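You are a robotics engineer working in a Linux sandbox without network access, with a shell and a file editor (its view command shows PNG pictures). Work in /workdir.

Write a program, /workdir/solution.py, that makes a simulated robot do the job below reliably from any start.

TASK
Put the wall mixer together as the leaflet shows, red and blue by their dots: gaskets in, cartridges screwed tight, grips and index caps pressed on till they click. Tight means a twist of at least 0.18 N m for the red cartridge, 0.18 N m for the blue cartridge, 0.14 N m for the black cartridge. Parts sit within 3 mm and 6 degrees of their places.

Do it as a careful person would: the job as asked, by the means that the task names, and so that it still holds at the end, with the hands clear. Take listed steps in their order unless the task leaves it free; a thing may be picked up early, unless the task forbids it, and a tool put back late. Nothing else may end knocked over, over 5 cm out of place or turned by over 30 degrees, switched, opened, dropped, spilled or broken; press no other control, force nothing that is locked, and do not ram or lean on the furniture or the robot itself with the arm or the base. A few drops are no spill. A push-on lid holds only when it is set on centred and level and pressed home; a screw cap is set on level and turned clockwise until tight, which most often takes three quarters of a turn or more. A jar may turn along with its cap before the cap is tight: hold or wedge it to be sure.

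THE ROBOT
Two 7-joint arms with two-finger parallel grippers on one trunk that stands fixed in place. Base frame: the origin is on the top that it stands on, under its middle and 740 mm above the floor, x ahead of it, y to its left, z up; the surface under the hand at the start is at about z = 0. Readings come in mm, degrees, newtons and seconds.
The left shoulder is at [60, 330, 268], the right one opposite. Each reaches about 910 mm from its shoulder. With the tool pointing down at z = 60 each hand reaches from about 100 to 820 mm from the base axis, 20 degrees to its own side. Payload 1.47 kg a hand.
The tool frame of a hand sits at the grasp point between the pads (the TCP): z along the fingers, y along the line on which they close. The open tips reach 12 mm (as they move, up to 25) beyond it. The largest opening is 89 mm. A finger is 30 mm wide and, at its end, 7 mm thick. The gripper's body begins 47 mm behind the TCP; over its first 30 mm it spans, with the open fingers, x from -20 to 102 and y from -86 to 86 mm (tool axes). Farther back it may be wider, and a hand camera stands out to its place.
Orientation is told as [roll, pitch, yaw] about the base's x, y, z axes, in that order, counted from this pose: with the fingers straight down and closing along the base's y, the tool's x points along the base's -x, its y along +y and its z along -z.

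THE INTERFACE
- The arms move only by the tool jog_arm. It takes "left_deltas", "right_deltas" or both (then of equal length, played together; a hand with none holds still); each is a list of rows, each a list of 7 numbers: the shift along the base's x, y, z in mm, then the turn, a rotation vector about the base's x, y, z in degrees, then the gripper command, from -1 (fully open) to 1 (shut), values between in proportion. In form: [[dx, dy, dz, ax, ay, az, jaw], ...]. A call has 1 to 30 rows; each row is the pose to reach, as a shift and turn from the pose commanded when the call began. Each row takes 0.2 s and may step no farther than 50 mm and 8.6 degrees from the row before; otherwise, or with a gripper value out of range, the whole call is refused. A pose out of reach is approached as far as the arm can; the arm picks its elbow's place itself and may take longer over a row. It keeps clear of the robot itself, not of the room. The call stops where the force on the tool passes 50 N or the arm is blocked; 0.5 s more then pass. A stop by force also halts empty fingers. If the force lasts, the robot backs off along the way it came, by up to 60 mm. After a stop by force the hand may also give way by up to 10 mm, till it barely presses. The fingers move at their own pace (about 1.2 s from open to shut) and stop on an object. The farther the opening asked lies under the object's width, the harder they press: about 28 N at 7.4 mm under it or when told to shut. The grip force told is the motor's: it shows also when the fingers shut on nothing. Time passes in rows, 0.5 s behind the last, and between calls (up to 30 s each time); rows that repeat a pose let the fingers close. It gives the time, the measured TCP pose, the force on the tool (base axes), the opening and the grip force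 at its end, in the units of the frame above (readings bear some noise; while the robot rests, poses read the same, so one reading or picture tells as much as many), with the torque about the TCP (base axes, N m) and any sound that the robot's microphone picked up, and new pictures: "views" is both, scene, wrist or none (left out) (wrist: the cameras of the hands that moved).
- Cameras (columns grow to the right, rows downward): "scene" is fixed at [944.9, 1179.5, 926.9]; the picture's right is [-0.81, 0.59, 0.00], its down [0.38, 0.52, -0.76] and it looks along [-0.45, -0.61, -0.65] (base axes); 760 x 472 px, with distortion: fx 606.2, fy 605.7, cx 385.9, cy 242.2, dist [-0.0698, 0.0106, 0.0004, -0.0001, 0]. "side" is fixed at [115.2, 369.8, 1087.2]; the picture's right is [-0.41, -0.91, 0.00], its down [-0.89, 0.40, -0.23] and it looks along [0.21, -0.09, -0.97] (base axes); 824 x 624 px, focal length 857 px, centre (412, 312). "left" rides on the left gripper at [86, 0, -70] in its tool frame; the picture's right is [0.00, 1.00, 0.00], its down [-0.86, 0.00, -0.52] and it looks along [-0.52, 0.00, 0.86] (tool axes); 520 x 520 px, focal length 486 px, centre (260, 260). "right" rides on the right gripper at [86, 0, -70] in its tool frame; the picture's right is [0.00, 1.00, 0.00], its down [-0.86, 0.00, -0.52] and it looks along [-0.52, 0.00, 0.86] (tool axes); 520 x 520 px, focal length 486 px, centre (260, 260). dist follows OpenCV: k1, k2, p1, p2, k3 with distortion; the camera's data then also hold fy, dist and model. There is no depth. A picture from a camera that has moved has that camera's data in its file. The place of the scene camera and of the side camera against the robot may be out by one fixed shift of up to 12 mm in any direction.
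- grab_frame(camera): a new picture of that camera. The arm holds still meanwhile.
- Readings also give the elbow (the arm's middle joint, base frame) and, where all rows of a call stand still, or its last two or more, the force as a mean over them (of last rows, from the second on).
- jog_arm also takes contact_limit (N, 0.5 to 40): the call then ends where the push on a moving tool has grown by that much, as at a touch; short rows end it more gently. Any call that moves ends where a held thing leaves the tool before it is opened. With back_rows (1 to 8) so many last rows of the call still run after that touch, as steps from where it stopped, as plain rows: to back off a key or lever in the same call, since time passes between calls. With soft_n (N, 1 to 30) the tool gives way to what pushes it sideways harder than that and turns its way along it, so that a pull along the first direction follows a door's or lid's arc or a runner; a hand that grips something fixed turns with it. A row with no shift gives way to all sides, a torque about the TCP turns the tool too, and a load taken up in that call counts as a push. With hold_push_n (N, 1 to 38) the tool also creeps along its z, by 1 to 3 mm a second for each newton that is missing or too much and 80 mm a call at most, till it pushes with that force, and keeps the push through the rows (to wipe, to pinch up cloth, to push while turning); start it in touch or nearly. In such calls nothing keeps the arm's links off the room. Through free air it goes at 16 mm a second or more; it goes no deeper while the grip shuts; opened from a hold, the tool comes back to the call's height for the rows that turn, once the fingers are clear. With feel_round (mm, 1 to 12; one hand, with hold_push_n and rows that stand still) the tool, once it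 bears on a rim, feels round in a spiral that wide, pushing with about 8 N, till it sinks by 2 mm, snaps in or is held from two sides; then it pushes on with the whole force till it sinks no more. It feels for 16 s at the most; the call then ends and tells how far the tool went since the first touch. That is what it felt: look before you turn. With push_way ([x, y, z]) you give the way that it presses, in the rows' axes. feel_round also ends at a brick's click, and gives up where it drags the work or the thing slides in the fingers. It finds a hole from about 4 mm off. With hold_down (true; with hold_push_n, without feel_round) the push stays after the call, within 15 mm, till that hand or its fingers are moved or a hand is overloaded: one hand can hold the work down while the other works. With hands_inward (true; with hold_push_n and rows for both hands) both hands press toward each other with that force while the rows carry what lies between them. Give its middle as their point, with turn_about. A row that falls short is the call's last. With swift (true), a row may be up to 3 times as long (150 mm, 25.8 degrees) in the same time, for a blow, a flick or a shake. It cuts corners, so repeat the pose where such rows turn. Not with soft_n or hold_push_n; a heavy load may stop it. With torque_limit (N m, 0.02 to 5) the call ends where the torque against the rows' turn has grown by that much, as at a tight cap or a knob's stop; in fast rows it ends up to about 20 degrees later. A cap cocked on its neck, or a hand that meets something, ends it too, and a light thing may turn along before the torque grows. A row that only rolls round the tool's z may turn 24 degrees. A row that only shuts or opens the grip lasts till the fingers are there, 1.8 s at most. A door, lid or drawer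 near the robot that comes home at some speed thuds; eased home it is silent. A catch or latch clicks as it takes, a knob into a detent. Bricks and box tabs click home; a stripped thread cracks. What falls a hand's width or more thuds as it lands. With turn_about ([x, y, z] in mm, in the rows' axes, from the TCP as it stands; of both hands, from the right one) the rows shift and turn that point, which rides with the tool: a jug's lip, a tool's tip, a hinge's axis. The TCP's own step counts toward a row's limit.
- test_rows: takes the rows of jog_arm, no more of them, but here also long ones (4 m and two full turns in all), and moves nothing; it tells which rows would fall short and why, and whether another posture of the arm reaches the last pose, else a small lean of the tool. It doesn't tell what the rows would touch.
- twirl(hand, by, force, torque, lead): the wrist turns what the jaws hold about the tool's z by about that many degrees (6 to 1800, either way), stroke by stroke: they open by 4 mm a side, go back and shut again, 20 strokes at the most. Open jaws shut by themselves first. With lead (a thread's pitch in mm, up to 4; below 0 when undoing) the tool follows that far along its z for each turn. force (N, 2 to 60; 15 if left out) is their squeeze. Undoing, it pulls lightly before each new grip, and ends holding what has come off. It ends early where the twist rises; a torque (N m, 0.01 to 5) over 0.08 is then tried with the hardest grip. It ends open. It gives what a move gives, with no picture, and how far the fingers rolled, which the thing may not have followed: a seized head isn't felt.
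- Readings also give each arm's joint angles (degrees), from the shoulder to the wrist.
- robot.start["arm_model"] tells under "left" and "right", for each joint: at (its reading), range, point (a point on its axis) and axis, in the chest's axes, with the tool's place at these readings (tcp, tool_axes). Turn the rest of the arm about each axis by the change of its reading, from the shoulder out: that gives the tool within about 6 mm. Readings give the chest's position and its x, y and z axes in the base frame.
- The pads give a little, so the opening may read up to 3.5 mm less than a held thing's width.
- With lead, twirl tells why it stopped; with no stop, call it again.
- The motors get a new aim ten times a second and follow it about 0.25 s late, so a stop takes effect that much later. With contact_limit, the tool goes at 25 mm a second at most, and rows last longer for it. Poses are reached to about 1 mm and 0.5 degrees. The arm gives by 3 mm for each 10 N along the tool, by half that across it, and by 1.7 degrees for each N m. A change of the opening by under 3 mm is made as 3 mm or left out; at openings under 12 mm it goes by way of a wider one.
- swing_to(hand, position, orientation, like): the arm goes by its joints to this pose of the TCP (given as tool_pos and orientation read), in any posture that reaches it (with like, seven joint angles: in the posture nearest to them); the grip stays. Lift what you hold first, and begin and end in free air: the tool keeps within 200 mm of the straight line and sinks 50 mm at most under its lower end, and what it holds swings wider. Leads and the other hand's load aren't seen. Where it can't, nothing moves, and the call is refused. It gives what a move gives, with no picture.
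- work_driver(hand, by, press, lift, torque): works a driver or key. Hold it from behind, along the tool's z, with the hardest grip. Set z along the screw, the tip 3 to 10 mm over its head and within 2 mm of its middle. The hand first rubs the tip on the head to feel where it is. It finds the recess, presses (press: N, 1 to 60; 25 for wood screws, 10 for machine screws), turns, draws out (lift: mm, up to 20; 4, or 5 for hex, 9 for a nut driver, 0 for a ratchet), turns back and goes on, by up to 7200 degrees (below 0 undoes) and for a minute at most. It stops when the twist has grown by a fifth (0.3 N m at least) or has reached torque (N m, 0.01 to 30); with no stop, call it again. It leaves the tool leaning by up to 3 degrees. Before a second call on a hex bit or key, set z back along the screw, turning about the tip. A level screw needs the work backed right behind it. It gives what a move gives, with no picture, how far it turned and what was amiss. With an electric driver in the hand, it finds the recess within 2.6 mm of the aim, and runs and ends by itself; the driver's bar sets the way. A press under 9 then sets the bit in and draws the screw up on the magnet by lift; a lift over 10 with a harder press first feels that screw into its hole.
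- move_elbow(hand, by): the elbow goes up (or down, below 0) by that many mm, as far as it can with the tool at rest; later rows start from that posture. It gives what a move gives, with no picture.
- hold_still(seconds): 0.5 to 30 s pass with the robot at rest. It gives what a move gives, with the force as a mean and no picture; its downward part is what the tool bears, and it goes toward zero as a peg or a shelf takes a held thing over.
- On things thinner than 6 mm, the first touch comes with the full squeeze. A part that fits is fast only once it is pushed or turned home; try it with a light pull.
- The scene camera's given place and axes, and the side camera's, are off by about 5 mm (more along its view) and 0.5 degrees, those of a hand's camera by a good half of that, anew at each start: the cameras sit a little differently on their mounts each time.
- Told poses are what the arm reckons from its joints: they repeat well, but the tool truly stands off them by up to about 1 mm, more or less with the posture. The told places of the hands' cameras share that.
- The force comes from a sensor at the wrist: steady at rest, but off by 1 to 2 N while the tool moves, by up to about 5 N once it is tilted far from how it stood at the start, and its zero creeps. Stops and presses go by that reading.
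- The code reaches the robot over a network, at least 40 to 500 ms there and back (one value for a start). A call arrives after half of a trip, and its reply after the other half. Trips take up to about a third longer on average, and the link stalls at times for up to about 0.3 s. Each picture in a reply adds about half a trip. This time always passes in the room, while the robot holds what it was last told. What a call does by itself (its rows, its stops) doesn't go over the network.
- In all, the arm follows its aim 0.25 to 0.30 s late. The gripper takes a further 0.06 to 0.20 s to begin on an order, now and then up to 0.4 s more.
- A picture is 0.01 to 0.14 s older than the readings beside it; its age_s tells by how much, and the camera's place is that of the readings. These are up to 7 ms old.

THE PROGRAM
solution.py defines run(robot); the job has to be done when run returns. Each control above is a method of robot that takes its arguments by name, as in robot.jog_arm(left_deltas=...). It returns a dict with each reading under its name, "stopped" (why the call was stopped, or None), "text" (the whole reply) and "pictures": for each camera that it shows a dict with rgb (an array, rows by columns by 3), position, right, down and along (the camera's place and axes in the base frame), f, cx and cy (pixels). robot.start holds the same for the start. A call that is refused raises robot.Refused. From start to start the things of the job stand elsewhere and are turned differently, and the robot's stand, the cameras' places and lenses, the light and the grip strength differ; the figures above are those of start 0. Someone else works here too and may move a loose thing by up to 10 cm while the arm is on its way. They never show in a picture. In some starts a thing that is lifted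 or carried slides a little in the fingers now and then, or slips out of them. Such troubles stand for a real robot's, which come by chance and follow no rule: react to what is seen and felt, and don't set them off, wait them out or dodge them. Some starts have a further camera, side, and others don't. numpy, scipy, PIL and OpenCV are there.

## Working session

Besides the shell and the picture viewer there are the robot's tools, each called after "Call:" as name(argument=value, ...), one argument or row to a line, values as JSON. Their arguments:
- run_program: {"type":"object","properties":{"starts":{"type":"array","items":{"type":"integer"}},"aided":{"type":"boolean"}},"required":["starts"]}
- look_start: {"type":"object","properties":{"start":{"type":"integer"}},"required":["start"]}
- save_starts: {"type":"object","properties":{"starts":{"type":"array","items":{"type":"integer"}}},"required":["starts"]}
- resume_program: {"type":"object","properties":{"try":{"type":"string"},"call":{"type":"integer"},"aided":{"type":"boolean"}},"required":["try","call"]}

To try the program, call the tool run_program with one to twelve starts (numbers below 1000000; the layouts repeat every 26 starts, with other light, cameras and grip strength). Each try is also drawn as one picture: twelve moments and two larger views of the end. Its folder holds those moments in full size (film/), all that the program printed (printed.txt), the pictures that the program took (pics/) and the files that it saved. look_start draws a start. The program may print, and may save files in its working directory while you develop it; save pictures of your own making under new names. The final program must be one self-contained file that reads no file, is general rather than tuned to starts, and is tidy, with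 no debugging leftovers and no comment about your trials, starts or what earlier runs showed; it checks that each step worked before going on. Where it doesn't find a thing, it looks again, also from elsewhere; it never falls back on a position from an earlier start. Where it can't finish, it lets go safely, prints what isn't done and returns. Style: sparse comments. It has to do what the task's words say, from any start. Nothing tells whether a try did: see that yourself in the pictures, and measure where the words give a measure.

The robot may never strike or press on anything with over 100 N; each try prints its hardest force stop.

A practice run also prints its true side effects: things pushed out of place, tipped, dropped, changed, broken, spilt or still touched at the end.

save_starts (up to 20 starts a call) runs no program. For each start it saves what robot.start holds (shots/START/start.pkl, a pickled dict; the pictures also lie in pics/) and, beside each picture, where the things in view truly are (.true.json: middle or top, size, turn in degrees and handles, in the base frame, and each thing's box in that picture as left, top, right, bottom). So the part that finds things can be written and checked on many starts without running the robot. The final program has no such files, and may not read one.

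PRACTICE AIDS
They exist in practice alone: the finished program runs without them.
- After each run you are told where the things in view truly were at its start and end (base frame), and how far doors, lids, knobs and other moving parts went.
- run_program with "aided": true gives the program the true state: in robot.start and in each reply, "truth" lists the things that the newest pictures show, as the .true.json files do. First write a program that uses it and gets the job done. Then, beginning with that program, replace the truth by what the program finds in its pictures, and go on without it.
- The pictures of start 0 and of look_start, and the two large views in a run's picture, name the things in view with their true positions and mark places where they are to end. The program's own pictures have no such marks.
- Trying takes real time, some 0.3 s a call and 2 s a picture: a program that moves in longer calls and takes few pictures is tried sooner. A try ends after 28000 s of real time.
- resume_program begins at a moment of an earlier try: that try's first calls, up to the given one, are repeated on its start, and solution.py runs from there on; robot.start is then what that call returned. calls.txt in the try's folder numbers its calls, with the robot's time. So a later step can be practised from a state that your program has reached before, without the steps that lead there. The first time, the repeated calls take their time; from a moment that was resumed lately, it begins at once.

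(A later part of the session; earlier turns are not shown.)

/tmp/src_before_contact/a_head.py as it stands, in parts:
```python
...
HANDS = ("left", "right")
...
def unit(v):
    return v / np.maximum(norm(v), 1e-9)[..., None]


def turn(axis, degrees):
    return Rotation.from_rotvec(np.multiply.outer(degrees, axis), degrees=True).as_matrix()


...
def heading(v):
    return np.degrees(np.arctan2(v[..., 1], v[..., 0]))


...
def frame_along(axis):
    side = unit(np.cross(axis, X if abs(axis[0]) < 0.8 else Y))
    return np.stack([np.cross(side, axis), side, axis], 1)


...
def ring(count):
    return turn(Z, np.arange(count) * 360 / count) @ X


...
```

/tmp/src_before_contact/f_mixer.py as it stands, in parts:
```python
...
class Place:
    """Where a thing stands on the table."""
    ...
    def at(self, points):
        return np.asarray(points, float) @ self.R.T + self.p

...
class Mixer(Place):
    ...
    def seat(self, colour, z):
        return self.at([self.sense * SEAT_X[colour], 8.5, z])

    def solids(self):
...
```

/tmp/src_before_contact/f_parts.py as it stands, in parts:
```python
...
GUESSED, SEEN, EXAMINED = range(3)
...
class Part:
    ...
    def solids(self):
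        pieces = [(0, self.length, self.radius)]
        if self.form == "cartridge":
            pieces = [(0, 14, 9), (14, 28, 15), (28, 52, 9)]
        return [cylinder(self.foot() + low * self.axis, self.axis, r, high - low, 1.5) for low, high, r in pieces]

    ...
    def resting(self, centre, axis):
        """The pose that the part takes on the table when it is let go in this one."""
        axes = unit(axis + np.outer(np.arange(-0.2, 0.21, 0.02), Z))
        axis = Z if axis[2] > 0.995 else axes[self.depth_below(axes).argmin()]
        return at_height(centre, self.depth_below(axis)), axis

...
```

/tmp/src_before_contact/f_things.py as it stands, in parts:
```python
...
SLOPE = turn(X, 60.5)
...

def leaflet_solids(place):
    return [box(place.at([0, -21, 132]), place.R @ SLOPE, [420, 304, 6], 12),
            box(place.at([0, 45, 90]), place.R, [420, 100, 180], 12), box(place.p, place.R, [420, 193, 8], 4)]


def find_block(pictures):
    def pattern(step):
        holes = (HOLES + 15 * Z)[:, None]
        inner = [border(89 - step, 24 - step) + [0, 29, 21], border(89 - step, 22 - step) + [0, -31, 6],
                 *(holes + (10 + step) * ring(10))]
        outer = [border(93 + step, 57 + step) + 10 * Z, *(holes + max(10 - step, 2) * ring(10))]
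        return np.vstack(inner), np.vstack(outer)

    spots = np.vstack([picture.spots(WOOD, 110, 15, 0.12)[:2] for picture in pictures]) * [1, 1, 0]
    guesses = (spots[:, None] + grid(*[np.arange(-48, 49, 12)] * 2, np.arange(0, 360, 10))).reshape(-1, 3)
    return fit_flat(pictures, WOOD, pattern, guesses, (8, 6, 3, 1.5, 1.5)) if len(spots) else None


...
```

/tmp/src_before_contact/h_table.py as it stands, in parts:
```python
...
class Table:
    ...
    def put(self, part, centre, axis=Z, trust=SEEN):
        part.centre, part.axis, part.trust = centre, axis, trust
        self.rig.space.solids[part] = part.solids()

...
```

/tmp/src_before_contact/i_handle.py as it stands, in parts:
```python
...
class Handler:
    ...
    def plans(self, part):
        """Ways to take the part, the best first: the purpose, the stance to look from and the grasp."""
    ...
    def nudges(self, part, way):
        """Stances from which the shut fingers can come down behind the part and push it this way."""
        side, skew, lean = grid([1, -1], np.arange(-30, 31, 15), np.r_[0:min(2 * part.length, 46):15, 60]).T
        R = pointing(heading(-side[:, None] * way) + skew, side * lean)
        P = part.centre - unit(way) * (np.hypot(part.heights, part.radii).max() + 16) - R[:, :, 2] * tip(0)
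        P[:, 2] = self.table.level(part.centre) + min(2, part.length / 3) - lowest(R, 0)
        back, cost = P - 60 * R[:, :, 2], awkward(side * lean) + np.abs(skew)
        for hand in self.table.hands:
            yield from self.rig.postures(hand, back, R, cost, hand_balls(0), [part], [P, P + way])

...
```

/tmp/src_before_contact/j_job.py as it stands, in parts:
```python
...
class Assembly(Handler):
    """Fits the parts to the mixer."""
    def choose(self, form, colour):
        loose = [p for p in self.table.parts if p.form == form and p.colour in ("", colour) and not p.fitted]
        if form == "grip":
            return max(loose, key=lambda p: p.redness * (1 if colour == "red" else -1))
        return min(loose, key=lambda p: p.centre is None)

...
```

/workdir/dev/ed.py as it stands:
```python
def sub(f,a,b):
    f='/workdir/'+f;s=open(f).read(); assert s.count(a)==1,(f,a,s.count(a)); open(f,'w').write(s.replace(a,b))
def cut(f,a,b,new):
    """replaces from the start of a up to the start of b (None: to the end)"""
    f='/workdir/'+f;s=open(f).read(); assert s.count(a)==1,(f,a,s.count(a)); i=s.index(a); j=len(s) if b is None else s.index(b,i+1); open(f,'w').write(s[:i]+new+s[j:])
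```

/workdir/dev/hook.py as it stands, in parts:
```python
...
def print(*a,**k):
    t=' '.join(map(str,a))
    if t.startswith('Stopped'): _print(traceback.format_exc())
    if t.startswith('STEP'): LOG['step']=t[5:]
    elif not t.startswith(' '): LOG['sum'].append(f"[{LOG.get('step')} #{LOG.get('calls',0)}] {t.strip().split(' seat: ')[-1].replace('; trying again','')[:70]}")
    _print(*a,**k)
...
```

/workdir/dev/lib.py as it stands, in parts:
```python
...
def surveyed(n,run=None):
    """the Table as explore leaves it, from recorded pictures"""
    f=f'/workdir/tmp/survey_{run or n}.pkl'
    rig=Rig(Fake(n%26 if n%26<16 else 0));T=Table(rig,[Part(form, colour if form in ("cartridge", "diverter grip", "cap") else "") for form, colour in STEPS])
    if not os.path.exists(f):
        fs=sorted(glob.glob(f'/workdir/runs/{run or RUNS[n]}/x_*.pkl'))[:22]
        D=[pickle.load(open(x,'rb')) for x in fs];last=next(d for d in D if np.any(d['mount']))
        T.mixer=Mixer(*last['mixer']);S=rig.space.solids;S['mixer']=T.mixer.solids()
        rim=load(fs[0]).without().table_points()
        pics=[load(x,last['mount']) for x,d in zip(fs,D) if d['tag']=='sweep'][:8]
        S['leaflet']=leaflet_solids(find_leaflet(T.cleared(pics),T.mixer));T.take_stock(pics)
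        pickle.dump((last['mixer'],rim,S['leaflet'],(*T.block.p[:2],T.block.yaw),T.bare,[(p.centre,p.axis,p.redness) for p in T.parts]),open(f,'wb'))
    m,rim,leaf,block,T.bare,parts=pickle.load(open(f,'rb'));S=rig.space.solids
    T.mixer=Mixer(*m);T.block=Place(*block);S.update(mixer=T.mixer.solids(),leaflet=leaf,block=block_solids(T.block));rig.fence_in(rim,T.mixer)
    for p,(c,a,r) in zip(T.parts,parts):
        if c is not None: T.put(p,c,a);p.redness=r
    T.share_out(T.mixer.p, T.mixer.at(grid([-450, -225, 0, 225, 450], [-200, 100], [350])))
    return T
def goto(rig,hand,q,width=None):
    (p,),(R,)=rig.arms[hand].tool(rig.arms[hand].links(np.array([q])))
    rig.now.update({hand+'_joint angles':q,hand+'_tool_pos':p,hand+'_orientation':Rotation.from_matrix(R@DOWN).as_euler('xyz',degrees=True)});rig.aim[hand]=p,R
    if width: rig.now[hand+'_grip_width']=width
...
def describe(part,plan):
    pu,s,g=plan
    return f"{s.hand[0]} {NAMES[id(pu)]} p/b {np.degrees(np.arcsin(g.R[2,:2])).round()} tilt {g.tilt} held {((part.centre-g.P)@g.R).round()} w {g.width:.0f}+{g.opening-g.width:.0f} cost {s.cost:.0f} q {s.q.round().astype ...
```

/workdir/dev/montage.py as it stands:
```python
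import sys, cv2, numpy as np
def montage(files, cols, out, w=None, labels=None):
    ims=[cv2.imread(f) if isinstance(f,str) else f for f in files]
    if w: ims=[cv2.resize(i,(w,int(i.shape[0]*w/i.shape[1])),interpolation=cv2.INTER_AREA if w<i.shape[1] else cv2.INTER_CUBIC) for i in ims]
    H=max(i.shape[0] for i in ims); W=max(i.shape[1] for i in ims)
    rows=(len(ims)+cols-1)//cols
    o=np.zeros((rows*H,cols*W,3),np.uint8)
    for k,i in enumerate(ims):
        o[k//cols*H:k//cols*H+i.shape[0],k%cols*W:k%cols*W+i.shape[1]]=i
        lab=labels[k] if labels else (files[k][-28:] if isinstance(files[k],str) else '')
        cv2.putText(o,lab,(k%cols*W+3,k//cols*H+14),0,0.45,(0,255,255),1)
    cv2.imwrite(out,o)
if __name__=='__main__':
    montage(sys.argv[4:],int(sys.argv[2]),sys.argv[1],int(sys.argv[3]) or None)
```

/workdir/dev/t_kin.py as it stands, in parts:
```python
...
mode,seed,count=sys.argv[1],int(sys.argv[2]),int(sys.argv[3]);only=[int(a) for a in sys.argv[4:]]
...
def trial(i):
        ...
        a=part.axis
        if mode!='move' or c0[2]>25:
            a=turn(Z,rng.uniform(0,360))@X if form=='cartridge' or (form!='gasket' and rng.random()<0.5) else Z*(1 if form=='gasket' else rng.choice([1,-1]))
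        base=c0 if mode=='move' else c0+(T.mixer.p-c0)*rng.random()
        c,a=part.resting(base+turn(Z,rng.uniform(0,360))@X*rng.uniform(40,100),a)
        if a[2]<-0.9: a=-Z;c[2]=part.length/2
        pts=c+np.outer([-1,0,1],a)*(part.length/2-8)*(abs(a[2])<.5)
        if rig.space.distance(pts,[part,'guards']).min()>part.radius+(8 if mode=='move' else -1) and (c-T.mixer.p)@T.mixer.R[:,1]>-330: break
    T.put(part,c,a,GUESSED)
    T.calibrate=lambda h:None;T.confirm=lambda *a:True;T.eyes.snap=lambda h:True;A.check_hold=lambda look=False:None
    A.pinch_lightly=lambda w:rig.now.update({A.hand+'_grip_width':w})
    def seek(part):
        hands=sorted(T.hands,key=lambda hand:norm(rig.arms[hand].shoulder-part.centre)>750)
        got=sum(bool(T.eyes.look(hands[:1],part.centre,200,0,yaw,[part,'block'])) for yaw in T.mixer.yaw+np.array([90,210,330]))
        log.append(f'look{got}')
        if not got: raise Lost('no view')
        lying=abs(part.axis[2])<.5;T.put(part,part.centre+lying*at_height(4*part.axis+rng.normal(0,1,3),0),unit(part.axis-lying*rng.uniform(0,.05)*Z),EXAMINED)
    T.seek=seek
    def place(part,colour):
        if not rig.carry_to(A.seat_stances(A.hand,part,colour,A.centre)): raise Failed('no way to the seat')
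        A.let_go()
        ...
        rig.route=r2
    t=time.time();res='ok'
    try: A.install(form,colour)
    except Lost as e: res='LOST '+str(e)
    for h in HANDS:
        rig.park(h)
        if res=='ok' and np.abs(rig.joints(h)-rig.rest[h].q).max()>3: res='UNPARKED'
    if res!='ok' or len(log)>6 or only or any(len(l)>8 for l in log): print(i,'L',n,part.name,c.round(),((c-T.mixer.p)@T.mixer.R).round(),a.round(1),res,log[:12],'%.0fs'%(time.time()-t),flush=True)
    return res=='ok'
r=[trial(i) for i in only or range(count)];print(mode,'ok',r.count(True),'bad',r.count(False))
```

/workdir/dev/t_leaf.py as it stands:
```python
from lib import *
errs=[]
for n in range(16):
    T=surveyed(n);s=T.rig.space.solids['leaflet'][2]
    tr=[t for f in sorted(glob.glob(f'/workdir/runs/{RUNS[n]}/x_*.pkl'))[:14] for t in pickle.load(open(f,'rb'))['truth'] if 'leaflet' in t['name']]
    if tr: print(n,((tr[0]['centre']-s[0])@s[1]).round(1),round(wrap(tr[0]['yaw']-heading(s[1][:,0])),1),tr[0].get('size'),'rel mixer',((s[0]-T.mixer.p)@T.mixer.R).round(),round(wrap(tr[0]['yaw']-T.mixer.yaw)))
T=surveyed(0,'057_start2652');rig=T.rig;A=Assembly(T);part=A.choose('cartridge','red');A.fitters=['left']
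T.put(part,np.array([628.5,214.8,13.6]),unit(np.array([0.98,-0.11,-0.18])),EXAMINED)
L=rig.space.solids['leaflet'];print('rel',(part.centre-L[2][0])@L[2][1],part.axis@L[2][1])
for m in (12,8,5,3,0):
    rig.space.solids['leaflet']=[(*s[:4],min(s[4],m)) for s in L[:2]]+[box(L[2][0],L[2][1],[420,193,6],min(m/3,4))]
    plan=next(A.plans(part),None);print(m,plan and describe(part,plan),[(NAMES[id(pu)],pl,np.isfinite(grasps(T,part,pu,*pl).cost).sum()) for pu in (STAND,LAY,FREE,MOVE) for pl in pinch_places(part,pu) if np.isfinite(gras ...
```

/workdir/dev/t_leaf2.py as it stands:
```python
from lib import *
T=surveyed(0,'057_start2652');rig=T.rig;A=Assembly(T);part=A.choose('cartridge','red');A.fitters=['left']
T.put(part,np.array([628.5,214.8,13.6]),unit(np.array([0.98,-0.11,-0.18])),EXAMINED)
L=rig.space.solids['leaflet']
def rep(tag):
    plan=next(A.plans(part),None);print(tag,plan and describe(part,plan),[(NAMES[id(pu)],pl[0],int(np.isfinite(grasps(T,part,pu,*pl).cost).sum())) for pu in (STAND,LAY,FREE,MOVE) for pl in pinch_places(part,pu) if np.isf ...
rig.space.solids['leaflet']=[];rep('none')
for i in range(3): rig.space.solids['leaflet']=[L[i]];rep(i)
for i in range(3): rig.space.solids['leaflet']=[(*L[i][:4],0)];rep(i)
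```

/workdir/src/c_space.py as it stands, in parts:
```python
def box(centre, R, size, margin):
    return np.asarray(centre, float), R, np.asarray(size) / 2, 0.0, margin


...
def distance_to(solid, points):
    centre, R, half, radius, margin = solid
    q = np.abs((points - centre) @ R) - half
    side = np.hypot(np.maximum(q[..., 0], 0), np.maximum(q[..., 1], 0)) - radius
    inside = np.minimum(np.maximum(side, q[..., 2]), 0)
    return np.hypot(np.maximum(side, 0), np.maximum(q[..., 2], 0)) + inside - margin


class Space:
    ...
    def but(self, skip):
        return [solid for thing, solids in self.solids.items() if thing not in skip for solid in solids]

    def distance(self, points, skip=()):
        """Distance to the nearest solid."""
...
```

View /workdir/tmp/m.png

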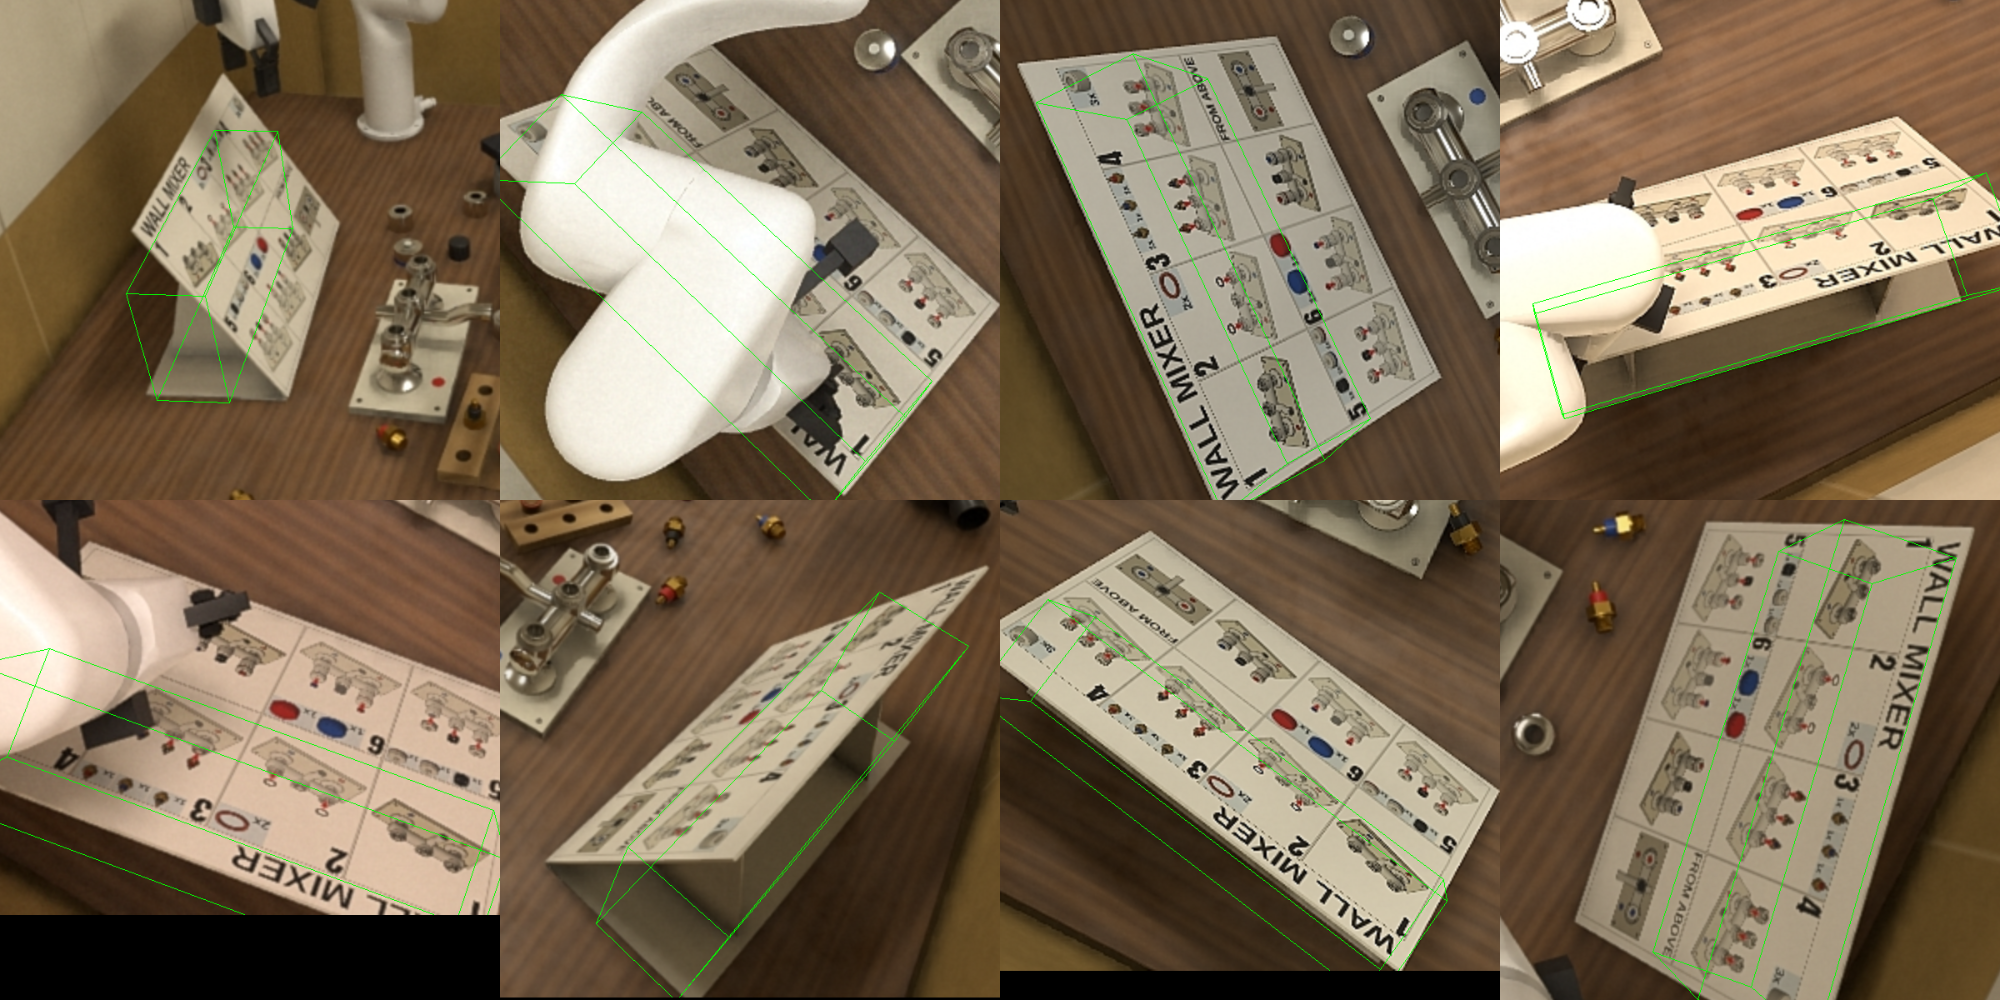

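```bash
cd /workdir && grep -n "def without" -A22 src/e_picture.py && sed -n 1,50p src/f_mixer.py && PYTHONPATH=dev python3 - <<'E'
from ed import *
sub('src/f_things.py',"""[420, 304, 6], 12),
            box(place.at([0, 45, 90]), place.R, [420, 100, 180], 12), box(place.p, place.R, [420, 193, 8], 4)]""","""[420, 304, 6], 7),
            box(place.at([0, 45, 90]), place.R, [300, 100, 180], 12), box(place.p, place.R, [420, 193, 6], 3)]""")
sub('src/f_parts.py',"(14, 28, 15), (28, 52, 9)]","(14, 28, 15), (28, 40, 9), (40, 52, 4)]")
sub('dev/t_kin.py',"""    T.put(part,c,a,GUESSED)
""","""    if mode=='roll':
        if form=='gasket': return
        true=[(*s[:4],0) for s in rig.space.but([part,'guards','mixer'])];hit=False
        for _ in range(200):
            way=turn(Z,rng.uniform(0,360))@X
            a=turn(Z,90+rng.normal(0,35))@way*rng.choice([1,-1]) if form=='cartridge' or rng.random()<0.7 else Z*rng.choice([1,-1])
            for far in np.arange(60,rng.uniform(100,320),2):
                c1,a1=part.resting(T.mixer.seat(colour,0)+way*far,a)
                if a1[2]<-0.9: a1=-Z;c1[2]=part.length/2
                pts=c1+np.outer(part.heights,a1)[:,None]+part.radii[:,None,None]*(ring(12)@frame_along(a1).T)
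                hit=min(distance_to(s,pts).min() for s in true)<0
                if hit: break
            if hit and min(distance_to((*s[:4],0),pts).min() for s in T.mixer.solids())>0 and far>62: c,a=c1,a1;break
        near=min((k for k in rig.space.solids if k not in(part,'guards','mixer') and rig.space.solids[k]),key=lambda k:min(distance_to((*s[:4],0),pts).min() for s in rig.space.solids[k]));log.append(getattr(near,'form',near)[:7])
    T.put(part,c,a,GUESSED)
""")
E
./py dev/t_leaf2.py | head -0; ./py dev/t_leaf.py | tail -n 5;  (./py dev/t_kin.py roll 1 40 > tmp/k_a.txt 2>&1 &  ./py dev/t_kin.py roll 2 40 > tmp/k_b.txt 2>&1; wait); cut -c1-220 tmp/k_a.txt tmp/k_b.txt
```

```text
119:    def without(self, solids=(), cluttered=False):
120-        """This picture with the robot and the solids blanked out; cluttered if not just table lies behind the parts."""
121-        picture = copy.copy(self)
122-        picture.shown, picture.cluttered = np.ones_like(self.shown), cluttered
123-        hulls = [(grid(*np.outer(half + 1, [-1, 1]))[:, None] + radius * ring(12)).reshape(-1, 3) @ R.T + centre
124-                 for centre, R, half, radius, _ in solids]
125-        for corners in self.robot + hulls:
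126-            cloud = np.linspace(corners[:, None], corners[::len(corners) // 9 + 1], 12).reshape(-1, 3)
127-            cloud = cloud[(cloud - self.p) @ self.R[:, 2] > 10]
128-            if len(cloud):
129-                cv2.fillConvexPoly(picture.shown, cv2.convexHull(np.int32(self.project(cloud))), 0)
130-        return picture
131-
132-    def table(self):
133-        u, v, light = cv2.GaussianBlur(self.tone, (0, 0), 1.2).transpose(2, 0, 1)
134-        return (np.abs(u) < 0.09) & (np.abs(v - 1.3 * u) < 0.09) & (np.abs(light + 0.15) < 0.6) & (self.shown > 0)
135-
136-    def table_points(self):
137-        """Points on the rim of the table's surface as far as it shows."""
138-        mask = np.uint8(cv2.blur(np.float32(self.table()), (7, 7)) > 0.7)
139-        mask = cv2.morphologyEx(mask, cv2.MORPH_OPEN, np.ones((9, 9)))
140-        rims = [c[:, 0] for c in cv2.findContours(mask, cv2.RETR_EXTERNAL, cv2.CHAIN_APPROX_SIMPLE)[0]
141-                if cv2.contourArea(c) > 1500]


# The mixer

PLATE_TOP = 15.0
DOTS = np.array([[-78, -43.5, PLATE_TOP], [78, -43.5, PLATE_TOP]])
SCREWS = grid([-128, 128], [-51.5, 51.5], [PLATE_TOP])
SEAT_X = {"red": -78.0, "black": 0.0, "blue": 78.0}


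class Place:
    """Where a thing stands on the table."""

    def __init__(self, x, y, yaw):
        self.p, self.yaw, self.R = np.array([x, y, 0.0]), yaw, turn(Z, yaw)

    def at(self, points):
        return np.asarray(points, float) @ self.R.T + self.p

    def covers(self, point, half):
        return bool((np.abs((point - self.p) @ self.R)[:2] < half).all())


class Mixer(Place):
    """The mixer's plate, with the spout along -y; sense is 1 where the blue dot lies towards +x, else -1."""

    def __init__(self, x, y, yaw, sense=1):
        super().__init__(x, y, yaw)
        self.sense = sense

    def seat(self, colour, z):
        return self.at([self.sense * SEAT_X[colour], 8.5, z])

    def solids(self):
        pipes = [([-102, 8.5, 58], [102, 8.5, 58], 19), ([0, 54, 58], [0, -45, 58], 12),
                 ([0, -40, 59], [0, -78, 78], 12), ([0, -70, 77], [0, -111, 77], 13)]
        pipes += [([x, 8.5, low], [x, 8.5, high], radius) for x in SEAT_X.values()
                  for low, high, radius in ((15 if x else 40, 88, 21), (88, 96, 16), (15, 24, 31)) if x or high > 24]
        plate = box(self.at([0, 0, 7.5]), self.R, [278, 125, PLATE_TOP], 2)
        pipes = [(self.at(a), self.at(b), radius) for a, b, radius in pipes]
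        return [plate] + [cylinder(a, unit(b - a), radius, norm(b - a), 2) for a, b, radius in pipes]


def find_mixer(picture):
    """The plate by its red and blue dot, or None."""
    dots = [picture.spots(paint, 16, PLATE_TOP) for paint in (RED, BLUE)]
    white = picture.classes[..., BRIGHT]
    front = grid([-115, -100, -56, -40, 40, 56, 100, 115], [-56, -45, -34], [PLATE_TOP])
    beyond = grid([-110, -80, -50, 50, 80, 110], [-85], [PLATE_TOP])
    best, found = 0.45, None
12 None []
8 None []
5 None []
3 None []
0 l lay p/b [ 4. 15.] tilt 15.0 held [-31.   0.  16.] w 8+6 cost 276 q [ 0 30  5 99 16 47 -9] [('lay', (47, 7.8), np.int64(2))]
0 L 7 sleeve [140. 363.  20.] [ 145. -200.   20.] [ 0.1  1.  -0. ] ok ['feet', 'look3', 'nudge', 'look3', 'lfree', 'look3', 'lstand', 'lfit'] 10s
4 L 9 sleeve [ 142. -219.   20.] [-131. -149.   20.] [ 0.3 -0.9 -0. ] LOST no hand can get at the sleeve ['block', 'look3', 'nudge'] 3s
5 L 13 sleeve [ 142. -350.   20.] [   0. -149.   20.] [-0.4  0.9 -0. ] LOST no hand can get at the sleeve ['feet', 'look3', 'nudge'] 1s
8 L 0 sleeve [411. 467.  16.] [-170. -131.   15.] [-0. -0. -1.] LOST no hand can get at the sleeve ['block', 'look3', 'nudge'] 1s
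10 L 3 grip [ 146. -337.   15.] [ -12. -145.   15.] [0. 0. 1.] LOST no hand can get at the grip ['feet', 'look3', 'nudge', 'look3', 'nudge'] 14s
13 L 4 blue cap [ 88. 262.   5.] [ 152. -164.    5.] [-0. -0. -1.] LOST no hand can get at the blue cap ['feet', 'look3', 'nudge'] 1s
15 L 4 blue cap [116. 281.   5.] [ 119. -158.    5.] [-0. -0. -1.] LOST no hand can get at the blue cap ['feet', 'look3', 'nudge'] 1s
17 L 11 grip [534. 505.  15.] [-285.  -71.   15.] [0. 0. 1.] LOST no hand can get at the grip ['block', 'look3', 'nudge'] 4s
19 L 2 sleeve [ 130. -381.   20.] [138. 236.  20.] [ 0. -1. -0.] LOST no hand can get at the sleeve ['feet', 'look3', 'nudge'] 1s
21 L 9 grip [ 135. -371.   15.] [  21. -156.   15.] [0. 0. 1.] ok ['feet', 'look3', 'nudge', 'look3', 'nudge', 'look3', 'rstand', 'rfit'] 34s
22 L 1 black cartridge [ 249. -114.   14.] [-236.  -43.   14.] [-0.8 -0.6 -0.2] LOST no hand can get at the black cartridge ['block', 'look3', 'nudge'] 4s
23 L 0 black diverter grip [140. 329.  17.] [ 119. -225.   17.] [ 0.3  0.9 -0. ] LOST no hand can get at the black diverter grip ['feet', 'look3', 'nudge'] 1s
24 L 0 blue cartridge [292.  89.  14.] [181.  52.  14.] [-1.   0.2 -0.2] ok ['grip', 'look3', 'lfree', 'look3', 'llay', 'look3', 'lstand', 'lfit'] 8s
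26 L 12 red cartridge [422. 527.  14.] [-221. -167.   14.] [-0.6  0.8 -0.2] LOST no hand can get at the red cartridge ['block', 'look3', 'nudge'] 1s
27 L 13 blue cap [  82. -400.    5.] [  50. -210.    5.] [0. 0. 1.] LOST no hand can get at the blue cap ['feet', 'look3', 'nudge'] 1s
29 L 2 red cap [ 576. -251.   10.] [ -86. -171.   10.] [-0.3  1.  -0. ] LOST no hand can get at the red cap ['block', 'look3', 'nudge'] 1s
30 L 4 black diverter grip [115. 268.  17.] [ 129. -150.   17.] [-0.3 -1.  -0. ] LOST no hand can get at the black diverter grip ['feet', 'look3', 'nudge'] 2s
33 L 5 grip [133. 309.  22.] [ 137. -216.   22.] [-0.1  1.  -0. ] LOST no hand can get at the grip ['feet', 'look3', 'nudge'] 1s
34 L 4 grip [348. 551.  15.] [-236. -185.   15.] [0. 0. 1.] LOST no hand can get at the grip ['block', 'look3', 'nudge'] 2s
37 L 2 black diverter grip [ 571. -252.   14.] [ -83. -167.   14.] [0. 0. 1.] LOST no hand can get at the black diverter grip ['block', 'look3', 'nudge'] 2s
roll ok 19 bad 17
0 L 13 black cartridge [ 191. -546.   14.] [ 196. -101.   14.] [ 1.  -0.2 -0.2] ok ['grip', 'look3', 'rfree', 'look3', 'rlay', 'look3', 'rstand', 'rfit'] 16s
1 L 4 red cap [288. 542.  10.] [-187. -221.   10.] [-0.4 -0.9 -0. ] LOST no hand can get at the red cap ['block', 'look3', 'nudge'] 2s
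2 L 8 red cap [500. 520.  10.] [-221. -105.   10.] [-0.7 -0.7 -0. ] LOST no hand can get at the red cap ['block', 'look3', 'nudge'] 2s
4 L 13 sleeve [ 133. -363.   20.] [  13. -159.   20.] [-0.4 -0.9 -0. ] LOST no hand can get at the sleeve ['feet', 'look3', 'nudge'] 1s
6 L 3 red cap [ 146. -162.   10.] [-188. -144.   10.] [ 0.  1. -0.] LOST no hand can get at the red cap ['block', 'look3', 'nudge'] 1s
12 L 9 grip [ 114. -234.   15.] [-116. -177.   15.] [-0. -0. -1.] LOST no hand can get at the grip ['block', 'look3', 'nudge'] 3s
13 L 12 red cap [418. 533.  10.] [-222. -173.   10.] [-0.7  0.7 -0. ] LOST no hand can get at the red cap ['block', 'look3', 'nudge'] 1s
16 L 0 black cartridge [411. 466.  14.] [-170. -131.   14.] [ 0.9 -0.3 -0.2] LOST no hand can get at the black cartridge ['block', 'look3', 'nudge'] 5s
17 L 0 grip [427. 468.  15.] [-182. -121.   15.] [-0. -0. -1.] LOST no hand can get at the grip ['block', 'look3', 'nudge'] 6s
20 L 4 black cartridge [125. 291.  14.] [ 106. -159.   14.] [ 0.6  0.7 -0.2] LOST no hand can get at the black cartridge ['feet', 'look3', 'nudge'] 1s
21 L 2 grip [ 583. -266.   22.] [-101. -166.   22.] [-0.4 -0.9 -0. ] LOST no hand can get at the grip ['block', 'look3', 'nudge'] 4s
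22 L 6 red cartridge [ 156. -185.   14.] [-165. -135.   14.] [ 1.   0.1 -0.2] LOST no hand can get at the red cartridge ['block', 'look3', 'nudge'] 3s
26 L 6 sleeve [ 195. -133.   20.] [-217.  -96.   20.] [ 0.4  0.9 -0. ] LOST no hand can get at the sleeve ['block', 'look3', 'nudge'] 3s
30 L 4 sleeve [136. 299.  16.] [  92. -157.   16.] [-0. -0. -1.] LOST no hand can get at the sleeve ['feet', 'look3', 'nudge'] 2s
34 L 1 blue cap [ 128. -362.   10.] [  11. -165.   10.] [ 0.1 -1.  -0. ] LOST no hand can get at the blue cap ['feet', 'look3', 'nudge'] 1s
35 L 12 blue cartridge [288.  73.  14.] [195.  61.  14.] [ 0.2 -1.  -0.2] LOST no hand can get at the blue cartridge ['grip', 'look3', 'nudge'] 1s
39 L 10 grip [139. 303.  15.] [  88. -157.   15.] [-0. -0. -1.] LOST no hand can get at the grip ['feet', 'look3', 'nudge'] 3s
roll ok 19 bad 16Exception ignored on flushing sys.stdout:
BrokenPipeError: [Errno 32] Broken pipe
```

```bash
cd /workdir && PYTHONPATH=dev python3 - <<'E'
from ed import *
sub('dev/t_kin.py',"for s in true)<0\n","for s in true)<1.5\n")
sub('dev/t_kin.py',"for s in T.mixer.solids())>0 and","for s in T.mixer.solids())>0.1 and")
sub('dev/t_kin.py',"    return res=='ok'\n","    if mode=='roll': STAT[log[0],res=='ok']+=1\n    return res=='ok'\nSTAT=collections.Counter()\n")
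sub('dev/t_kin.py',"'bad',r.count(False))","'bad',r.count(False),sorted(STAT.items()))")
E
(./py dev/t_kin.py roll 1 50 > tmp/k_a.txt 2>&1 &  ./py dev/t_kin.py roll 2 50 > tmp/k_b.txt 2>&1; wait); cut -c1-420 tmp/k_a.txt tmp/k_b.txt | grep -v "] ok \["
```

```text
0 L 7 sleeve [393. 168.  20.] [104. 117.  20.] [ 0.9 -0.4 -0. ] LOST no hand can get at the sleeve ['leaflet', 'look3', 'nudge'] 1s
1 L 8 blue cartridge [638. 260.  14.] [-134.  176.   14.] [-0.4 -0.9 -0.2] LOST no hand can get at the blue cartridge ['leaflet', 'look3', 'nudge'] 1s
2 L 10 sleeve [144. 312.  20.] [  78. -161.   20.] [-0.1  1.  -0. ] LOST no hand can get at the sleeve ['feet', 'look3', 'nudge'] 1s
13 L 4 blue cap [430. 145.  10.] [ -7. 160.  10.] [-0.6 -0.8 -0. ] LOST no hand can get at the blue cap ['leaflet', 'look3', 'nudge'] 1s
14 L 14 sleeve [461. 104.  20.] [101. 161.  20.] [ 1.   0.3 -0. ] LOST no hand can get at the sleeve ['leaflet', 'look3', 'nudge'] 2s
15 L 4 blue cap [116. 281.   5.] [ 119. -158.    5.] [-0. -0. -1.] LOST no hand can get at the blue cap ['feet', 'look3', 'nudge'] 1s
19 L 2 sleeve [ 200. -364.   20.] [101. 174.  20.] [ 0. -1. -0.] LOST no hand can get at the sleeve ['leaflet', 'look3', 'nudge'] 1s
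22 L 1 black cartridge [ 458. -397.   14.] [ 48. 165.  14.] [-0.   1.  -0.2] LOST no hand can get at the black cartridge ['leaflet', 'look3', 'nudge'] 1s
23 L 0 black diverter grip [535. 210.  17.] [-77. 138.  17.] [ 0.6 -0.8 -0. ] LOST no hand can get at the black diverter grip ['leaflet', 'look3', 'nudge'] 1s
26 L 12 red cartridge [495. 163.  14.] [-16. 143.  14.] [-0.9 -0.4 -0.2] LOST no hand can get at the red cartridge ['leaflet', 'look3', 'nudge'] 1s
27 L 13 blue cap [ 431. -299.   10.] [-51. 140.  10.] [ 0.8 -0.6 -0. ] LOST no hand can get at the blue cap ['leaflet', 'look3', 'nudge'] 1s
29 L 2 red cap [ 348. -454.   10.] [-68. 134.  10.] [-0.1  1.  -0. ] LOST no hand can get at the red cap ['leaflet', 'look3', 'nudge'] 1s
30 L 4 black diverter grip [117. 268.  17.] [ 127. -148.   17.] [-0.3 -1.  -0. ] LOST no hand can get at the black diverter grip ['feet', 'look3', 'nudge'] 2s
37 L 2 black diverter grip [ 386. -466.   17.] [-103.  115.   17.] [ 1.   0.2 -0. ] LOST no hand can get at the black diverter grip ['leaflet', 'look3', 'nudge'] 1s
39 L 13 sleeve [ 415. -393.   20.] [ 43. 123.  20.] [ 0.5 -0.9 -0. ] LOST no hand can get at the sleeve ['leaflet', 'look3', 'nudge'] 1s
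42 L 10 blue cap [407.  84.  10.] [ 53. 187.  10.] [ 0.5  0.9 -0. ] LOST no hand can get at the blue cap ['leaflet', 'look3', 'nudge'] 1s
44 L 13 red cap [ 424. -394.   10.] [ 44. 132.  10.] [-0.3  1.  -0. ] LOST no hand can get at the red cap ['leaflet', 'look3', 'nudge'] 1s
49 L 13 blue cartridge [ 134. -296.   14.] [ -54. -157.   14.] [-0.   1.  -0.2] LOST no hand can get at the blue cartridge ['feet', 'look3', 'nudge'] 2s
roll ok 27 bad 18 [(('block', True), 6), (('cartrid', True), 1), (('feet', False), 4), (('feet', True), 1), (('grip', True), 3), (('leaflet', False), 14), (('leaflet', True), 14), (('sleeve', True), 2)]
6 L 3 red cap [ 413. -207.   10.] [-141.  122.   10.] [-0.5 -0.9 -0. ] LOST no hand can get at the red cap ['leaflet', 'look3', 'nudge'] 1s
13 L 12 red cap [592. 226.  10.] [-129.  167.   10.] [-0.6 -0.8 -0. ] LOST no hand can get at the red cap ['leaflet', 'look3', 'nudge'] 1s
15 L 14 black cartridge [559. 182.  14.] [-23. 175.  14.] [ 0.7  0.7 -0.2] LOST no hand can get at the black cartridge ['leaflet', 'look3', 'nudge'] 1s
20 L 4 black cartridge [127. 290.  14.] [ 105. -157.   14.] [ 0.6  0.7 -0.2] LOST no hand can get at the black cartridge ['feet', 'look3', 'nudge'] 2s
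34 L 1 blue cap [ 481. -596.   10.] [247. 188.  10.] [-0.8 -0.5 -0. ] LOST no hand can get at the blue cap ['leaflet', 'look3', 'nudge'] 1s
35 L 12 blue cartridge [409. 107.  14.] [ 85. 122.  14.] [ 0.6  0.8 -0.2] LOST no hand can get at the blue cartridge ['leaflet', 'look3', 'nudge'] 1s
41 L 9 sleeve [ 438. -478.   20.] [128. 148.  20.] [ 0.7  0.7 -0. ] LOST no hand can get at the sleeve ['leaflet', 'look3', 'nudge'] 1s
44 L 1 blue cap [ 457. -376.   10.] [ 26. 164.  10.] [-0.8  0.6 -0. ] LOST no hand can get at the blue cap ['leaflet', 'look3', 'nudge'] 1s
46 L 1 grip [ 451. -370.   22.] [ 21. 158.  22.] [ 0.6  0.8 -0. ] LOST no hand can get at the grip ['leaflet', 'look3', 'nudge'] 1s
48 L 1 grip [ 144. -336.   22.] [ -14. -149.   22.] [ 0. -1. -0.] LOST no hand can get at the grip ['feet', 'look3', 'nudge'] 1s
roll ok 35 bad 10 [(('block', True), 7), (('cartrid', True), 2), (('diverte', True), 3), (('feet', False), 2), (('feet', True), 4), (('grip', True), 1), (('leaflet', False), 8), (('leaflet', True), 16), (('sleeve', True), 2)]
```

```bash
cd /workdir && ls dev; grep -l nudge dev/e*.py; cat $(grep -l nudge dev/e*.py | tail -n 1); sed -n 1,12p runs/057_start2652/calls.txt; grep -n "STEP gasket red 0" -B3 runs/057_start2652/printed.txt | cut -c1-200
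```

```text
arm.py
cal.py
crop.py
drops.py
e1.py
e10.py
e11.py
e12.py
e13.py
e14.py
e15.py
e16.py
e17.py
e18.py
e19.py
e2.py
e20.py
e21.py
e22.py
e23.py
e3.py
e30.py
e31.py
e32.py
e33.py
e4.py
e40.py
e5.py
e6.py
e7.py
e8.py
e9.py
ed.py
gask.py
holds.py
hook.py
layout.py
lib.py
mixdraw.py
mixpics.py
mont.py
montage.py
near.py
pics.py
pinch.py
show
swings.py
t_block.py
t_bore0.py
t_bore1.py
t_brown.py
t_brown2.py
t_brown3.py
t_close.py
t_cls.py
t_contact.py
t_contact2.py
t_fence.py
t_fence2.py
t_kin.py
t_leaf.py
t_leaf2.py
t_leaf3.py
t_nudge.py
t_one.py
t_plan.py
t_probe.py
t_roll.py
t_seat.py
t_stock.py
t_stray.py
t_survey.py
t_things.py
t_tmp.py
t_tumble.py
t_why.py
track.py
vis0.py
xlib.py
dev/e32.py
from lib import *
for n,c in ((13,[166,-311,2.]),(6,[126,-253,2.]),(3,[176,-346,2.])):
    T=surveyed(n);rig=T.rig;A=Assembly(T)
    for h in HANDS: goto(rig,h,rig.rest[h].q)
    part=T.parts[0];c=np.array(c);T.put(part,c,Z,EXAMINED)
    print(n,[(p.name,(p.centre-c).round()) for p in T.parts[1:] if norm(p.centre-c)<100], 'base',rig.arms['right'].shoulder-c)
    print(' '.join(f"{heading(w):.0f}:{'S' if next(A.nudges(part,w*40),None) else '-'}{rig.space.distance(c+w*[[14],[28],[42],[56],[70],[84]],[part,'guards']).round().astype(int)}" for w in ring(9)))
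1 1.0 s jog_arm
2 2.5 s jog_arm
3 4.2 s swing_to
4 7.6 s swing_to
5 9.6 s swing_to
6 9.7 s grab_frame
7 11.4 s swing_to
8 13.2 s swing_to
9 13.3 s grab_frame
10 15.0 s swing_to
11 15.3 s grab_frame
12 17.2 s swing_to
47-   put take_stock grip [271.1  58.9  15. ] [0. 0. 1.] new 
48-   put take_stock sleeve [107.4  12.5  15.5] [0. 0. 1.] new 
49-   put take_stock black cartridge [414.6 431.8  32. ] [0. 0. 1.] new 
50:STEP gasket red 0
```

```bash
cd /workdir && PYTHONPATH=dev python3 - <<'E'
from ed import *
sub('dev/lib.py',"leaflet=leaf,","leaflet=leaflet_solids(Place(*leaf[2][0][:2],heading(leaf[2][1][:,0]))),")
sub('dev/t_kin.py',"    T.put(part,c,a,GUESSED)\n","""    T.put(part,c,a,GUESSED)
    if 'M' in os.environ: rig.space.solids['leaflet']=[(*s[:4],min(s[4],float(os.environ['M']))) for s in rig.space.solids['leaflet']]
""")
E
A="0 1 13 14 19 22 23 26 27 29 37 39 42 44"; B="6 13 15 34 35 41 44 46"
for M in 12 3 0; do echo M $M; (M=$M ./py dev/t_kin.py roll 1 50 $A > tmp/k_a.txt 2>&1 &  M=$M ./py dev/t_kin.py roll 2 50 $B > tmp/k_b.txt 2>&1; wait); cut -c1-200 tmp/k_a.txt tmp/k_b.txt | grep "LOST\|^roll"; done
```

```text
M 12
13 L 4 blue cap [430. 145.  10.] [ -7. 160.  10.] [-0.6 -0.8 -0. ] LOST no hand can get at the blue cap ['leaflet', 'look3', 'nudge'] 1s
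22 L 1 black cartridge [ 458. -397.   14.] [ 48. 165.  14.] [-0.   1.  -0.2] LOST no hand can get at the black cartridge ['leaflet', 'look3', 'nudge'] 1s
26 L 12 red cartridge [495. 163.  14.] [-16. 143.  14.] [-0.9 -0.4 -0.2] LOST no hand can get at the red cartridge ['leaflet', 'look3', 'nudge'] 1s
27 L 13 blue cap [ 431. -299.   10.] [-51. 140.  10.] [ 0.8 -0.6 -0. ] LOST no hand can get at the blue cap ['leaflet', 'look3', 'nudge'] 1s
29 L 2 red cap [ 348. -454.   10.] [-68. 134.  10.] [-0.1  1.  -0. ] LOST no hand can get at the red cap ['leaflet', 'look3', 'nudge'] 1s
42 L 10 blue cap [407.  84.  10.] [ 53. 187.  10.] [ 0.5  0.9 -0. ] LOST no hand can get at the blue cap ['leaflet', 'look3', 'nudge'] 1s
44 L 13 red cap [ 424. -394.   10.] [ 44. 132.  10.] [-0.3  1.  -0. ] LOST no hand can get at the red cap ['leaflet', 'look3', 'nudge'] 1s
roll ok 7 bad 7 [(('leaflet', False), 7), (('leaflet', True), 7)]
6 L 3 red cap [ 413. -207.   10.] [-141.  122.   10.] [-0.5 -0.9 -0. ] LOST no hand can get at the red cap ['leaflet', 'look3', 'nudge'] 1s
13 L 12 red cap [592. 226.  10.] [-129.  167.   10.] [-0.6 -0.8 -0. ] LOST no hand can get at the red cap ['leaflet', 'look3', 'nudge'] 1s
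34 L 1 blue cap [ 481. -596.   10.] [247. 188.  10.] [-0.8 -0.5 -0. ] LOST no hand can get at the blue cap ['leaflet', 'look3', 'nudge'] 1s
41 L 9 sleeve [ 438. -478.   20.] [128. 148.  20.] [ 0.7  0.7 -0. ] LOST no hand can get at the sleeve ['leaflet', 'look3', 'nudge'] 2s
roll ok 4 bad 4 [(('leaflet', False), 4), (('leaflet', True), 4)]
M 3
13 L 4 blue cap [430. 145.  10.] [ -7. 160.  10.] [-0.6 -0.8 -0. ] LOST no hand can get at the blue cap ['leaflet', 'look3', 'nudge'] 2s
27 L 13 blue cap [ 431. -299.   10.] [-51. 140.  10.] [ 0.8 -0.6 -0. ] LOST no hand can get at the blue cap ['leaflet', 'look3', 'nudge'] 1s
roll ok 12 bad 2 [(('leaflet', False), 2), (('leaflet', True), 12)]
roll ok 8 bad 0 [(('leaflet', True), 8)]
M 0
27 L 13 blue cap [ 431. -299.   10.] [-51. 140.  10.] [ 0.8 -0.6 -0. ] LOST no hand can get at the blue cap ['leaflet', 'look3', 'nudge'] 1s
roll ok 13 bad 1 [(('leaflet', False), 1), (('leaflet', True), 13)]
roll ok 8 bad 0 [(('leaflet', True), 8)]
```

```bash
cd /workdir && PYTHONPATH=dev python3 - <<'E'
from ed import *
cut('src/f_things.py',"def leaflet_solids","def find_block",'''def leaflet_solids(place):
    """The sheet, its ribs and its foot; the margin is narrow only low down, where a part may come to lie."""
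    return [box(place.at([0, -21, 132]), place.R @ SLOPE, [420, 304, 6], 3),
            box(place.at([0, 45, 90]), place.R, [300, 100, 180], 12), box(place.p, place.R, [420, 193, 6], 3),
            box(place.at([0, 2, 173]), place.R @ SLOPE, [410, 210, 6], 12)]


''')
sub('src/i_handle.py',"np.arange(-30, 31, 15), np.r_","np.arange(-90, 91, 15), np.r_")
E
sed -n 36,50p src/f_things.py
A="0 1 13 14 19 22 23 26 27 29 37 39 42 44 2 15 30 49"; B="6 13 15 34 35 41 44 46 20 48"
(./py dev/t_kin.py roll 1 50 $A > tmp/k_a.txt 2>&1 &  ./py dev/t_kin.py roll 2 50 $B > tmp/k_b.txt 2>&1; wait); cut -c1-200 tmp/k_a.txt tmp/k_b.txt | grep "LOST\|^roll\|feet"
cat > dev/t_leaf2.py <<'E'
from lib import *
T=surveyed(0,'057_start2652');rig=T.rig;A=Assembly(T);part=A.choose('cartridge','red');A.fitters=['left']
for h in HANDS: goto(rig,h,rig.rest[h].q)
T.put(part,np.array([628.5,214.8,13.6]),unit(np.array([0.98,-0.11,-0.18])),EXAMINED)
plan=next(A.plans(part),None);print(plan and describe(part,plan))
for w in ring(18):
    s=next(A.nudges(part,w*40),None)
    if s: print(heading(w).round(),s.R[:,2],s.cost,rig.space.distance(part.centre+w*[[14],[28],[42],[56],[70],[84]],[part,'guards']))
E
./py dev/t_leaf2.py
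```

```text
    guesses = np.c_[mixer.at(around)[:, :2], mixer.yaw + around[:, 2]]
    return fit_flat(pictures, BRIGHT, pattern, guesses, (30, 15, 6, 3))


def leaflet_solids(place):
    """The sheet, its ribs and its foot; the margin is narrow only low down, where a part may come to lie."""
    return [box(place.at([0, -21, 132]), place.R @ SLOPE, [420, 304, 6], 3),
            box(place.at([0, 45, 90]), place.R, [300, 100, 180], 12), box(place.p, place.R, [420, 193, 6], 3),
            box(place.at([0, 2, 173]), place.R @ SLOPE, [410, 210, 6], 12)]


def find_block(pictures):
    def pattern(step):
        holes = (HOLES + 15 * Z)[:, None]
        inner = [border(89 - step, 24 - step) + [0, 29, 21], border(89 - step, 22 - step) + [0, -31, 6],
13 L 4 blue cap [430. 145.  10.] [ -7. 160.  10.] [-0.6 -0.8 -0. ] LOST no hand can get at the blue cap ['leaflet', 'look3', 'nudge'] 2s
27 L 13 blue cap [ 431. -299.   10.] [-51. 140.  10.] [ 0.8 -0.6 -0. ] LOST no hand can get at the blue cap ['leaflet', 'look3', 'nudge'] 1s
2 L 10 sleeve [144. 312.  20.] [  78. -161.   20.] [-0.1  1.  -0. ] LOST no hand can get at the sleeve ['feet', 'look3', 'nudge'] 2s
15 L 4 blue cap [116. 281.   5.] [ 119. -158.    5.] [-0. -0. -1.] LOST no hand can get at the blue cap ['feet', 'look3', 'nudge'] 1s
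30 L 4 black diverter grip [117. 268.  17.] [ 127. -148.   17.] [-0.3 -1.  -0. ] ok ['feet', 'look3', 'nudge', 'look3', 'nudge', 'look3', 'nudge', 'look3', 'nudge', 'look3', 'lstand', 'lfit'] 23s
49 L 13 blue cartridge [ 134. -296.   14.] [ -54. -157.   14.] [-0.   1.  -0.2] ok ['feet', 'look3', 'nudge', 'look3', 'nudge', 'look3', 'rmove', 'look3', 'rlay', 'look3', 'rstand', 'rfit'] 30s
roll ok 14 bad 4 [(('feet', False), 2), (('feet', True), 2), (('leaflet', False), 2), (('leaflet', True), 12)]
20 L 4 black cartridge [127. 290.  14.] [ 105. -157.   14.] [ 0.6  0.7 -0.2] LOST no hand can get at the black cartridge ['feet', 'look3', 'nudge'] 2s
48 L 1 grip [ 144. -336.   22.] [ -14. -149.   22.] [ 0. -1. -0.] LOST no hand can get at the grip ['feet', 'look3', 'nudge'] 2s
roll ok 8 bad 2 [(('feet', False), 2), (('leaflet', True), 8)]
None
140.0 [-0.32 -0.38 -0.87] 113.42495158124396 [16.81 16.96 14.11 14.98 21.52 31.38]
160.0 [-0.29 -0.41 -0.87] 97.74356591264868 [12.97  9.88  1.14 -0.66 10.84 22.34]
180.0 [-0.25 -0.43 -0.87] 82.35577295265787 [10.1   7.6   6.37 -3.    0.49  9.91]
-160.0 [-0.32 -0.38 -0.87] 55.47894218470352 [ 8.53  7.6   7.6   7.6   3.56 -2.66]
-140.0 [-0.29 -0.41 -0.87] 37.2842443938129 [7.97 7.6  7.6  7.6  7.6  7.6 ]
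-120.0 [-0.25 -0.43 -0.87] 22.124234134936096 [7.95 7.6  7.6  7.6  7.6  7.6 ]
-100.0 [-0.09 -0.49 -0.87] 22.21822466046581 [ 8.46  7.6   7.6   7.6   3.66 -8.68]
-80.0 [ 0.09 -0.49 -0.87] 23.36232730772361 [9.95 7.6  7.6  7.6  7.6  7.6 ]
-60.0 [ 0.35 -0.61 -0.71] 33.5835131671099 [12.73  9.53  7.74  7.6   7.6   7.6 ]
-40.0 [ 0.17 -0.47 -0.87] 54.50768735551521 [16.53 16.39 16.24 16.1  15.96 15.82]
```

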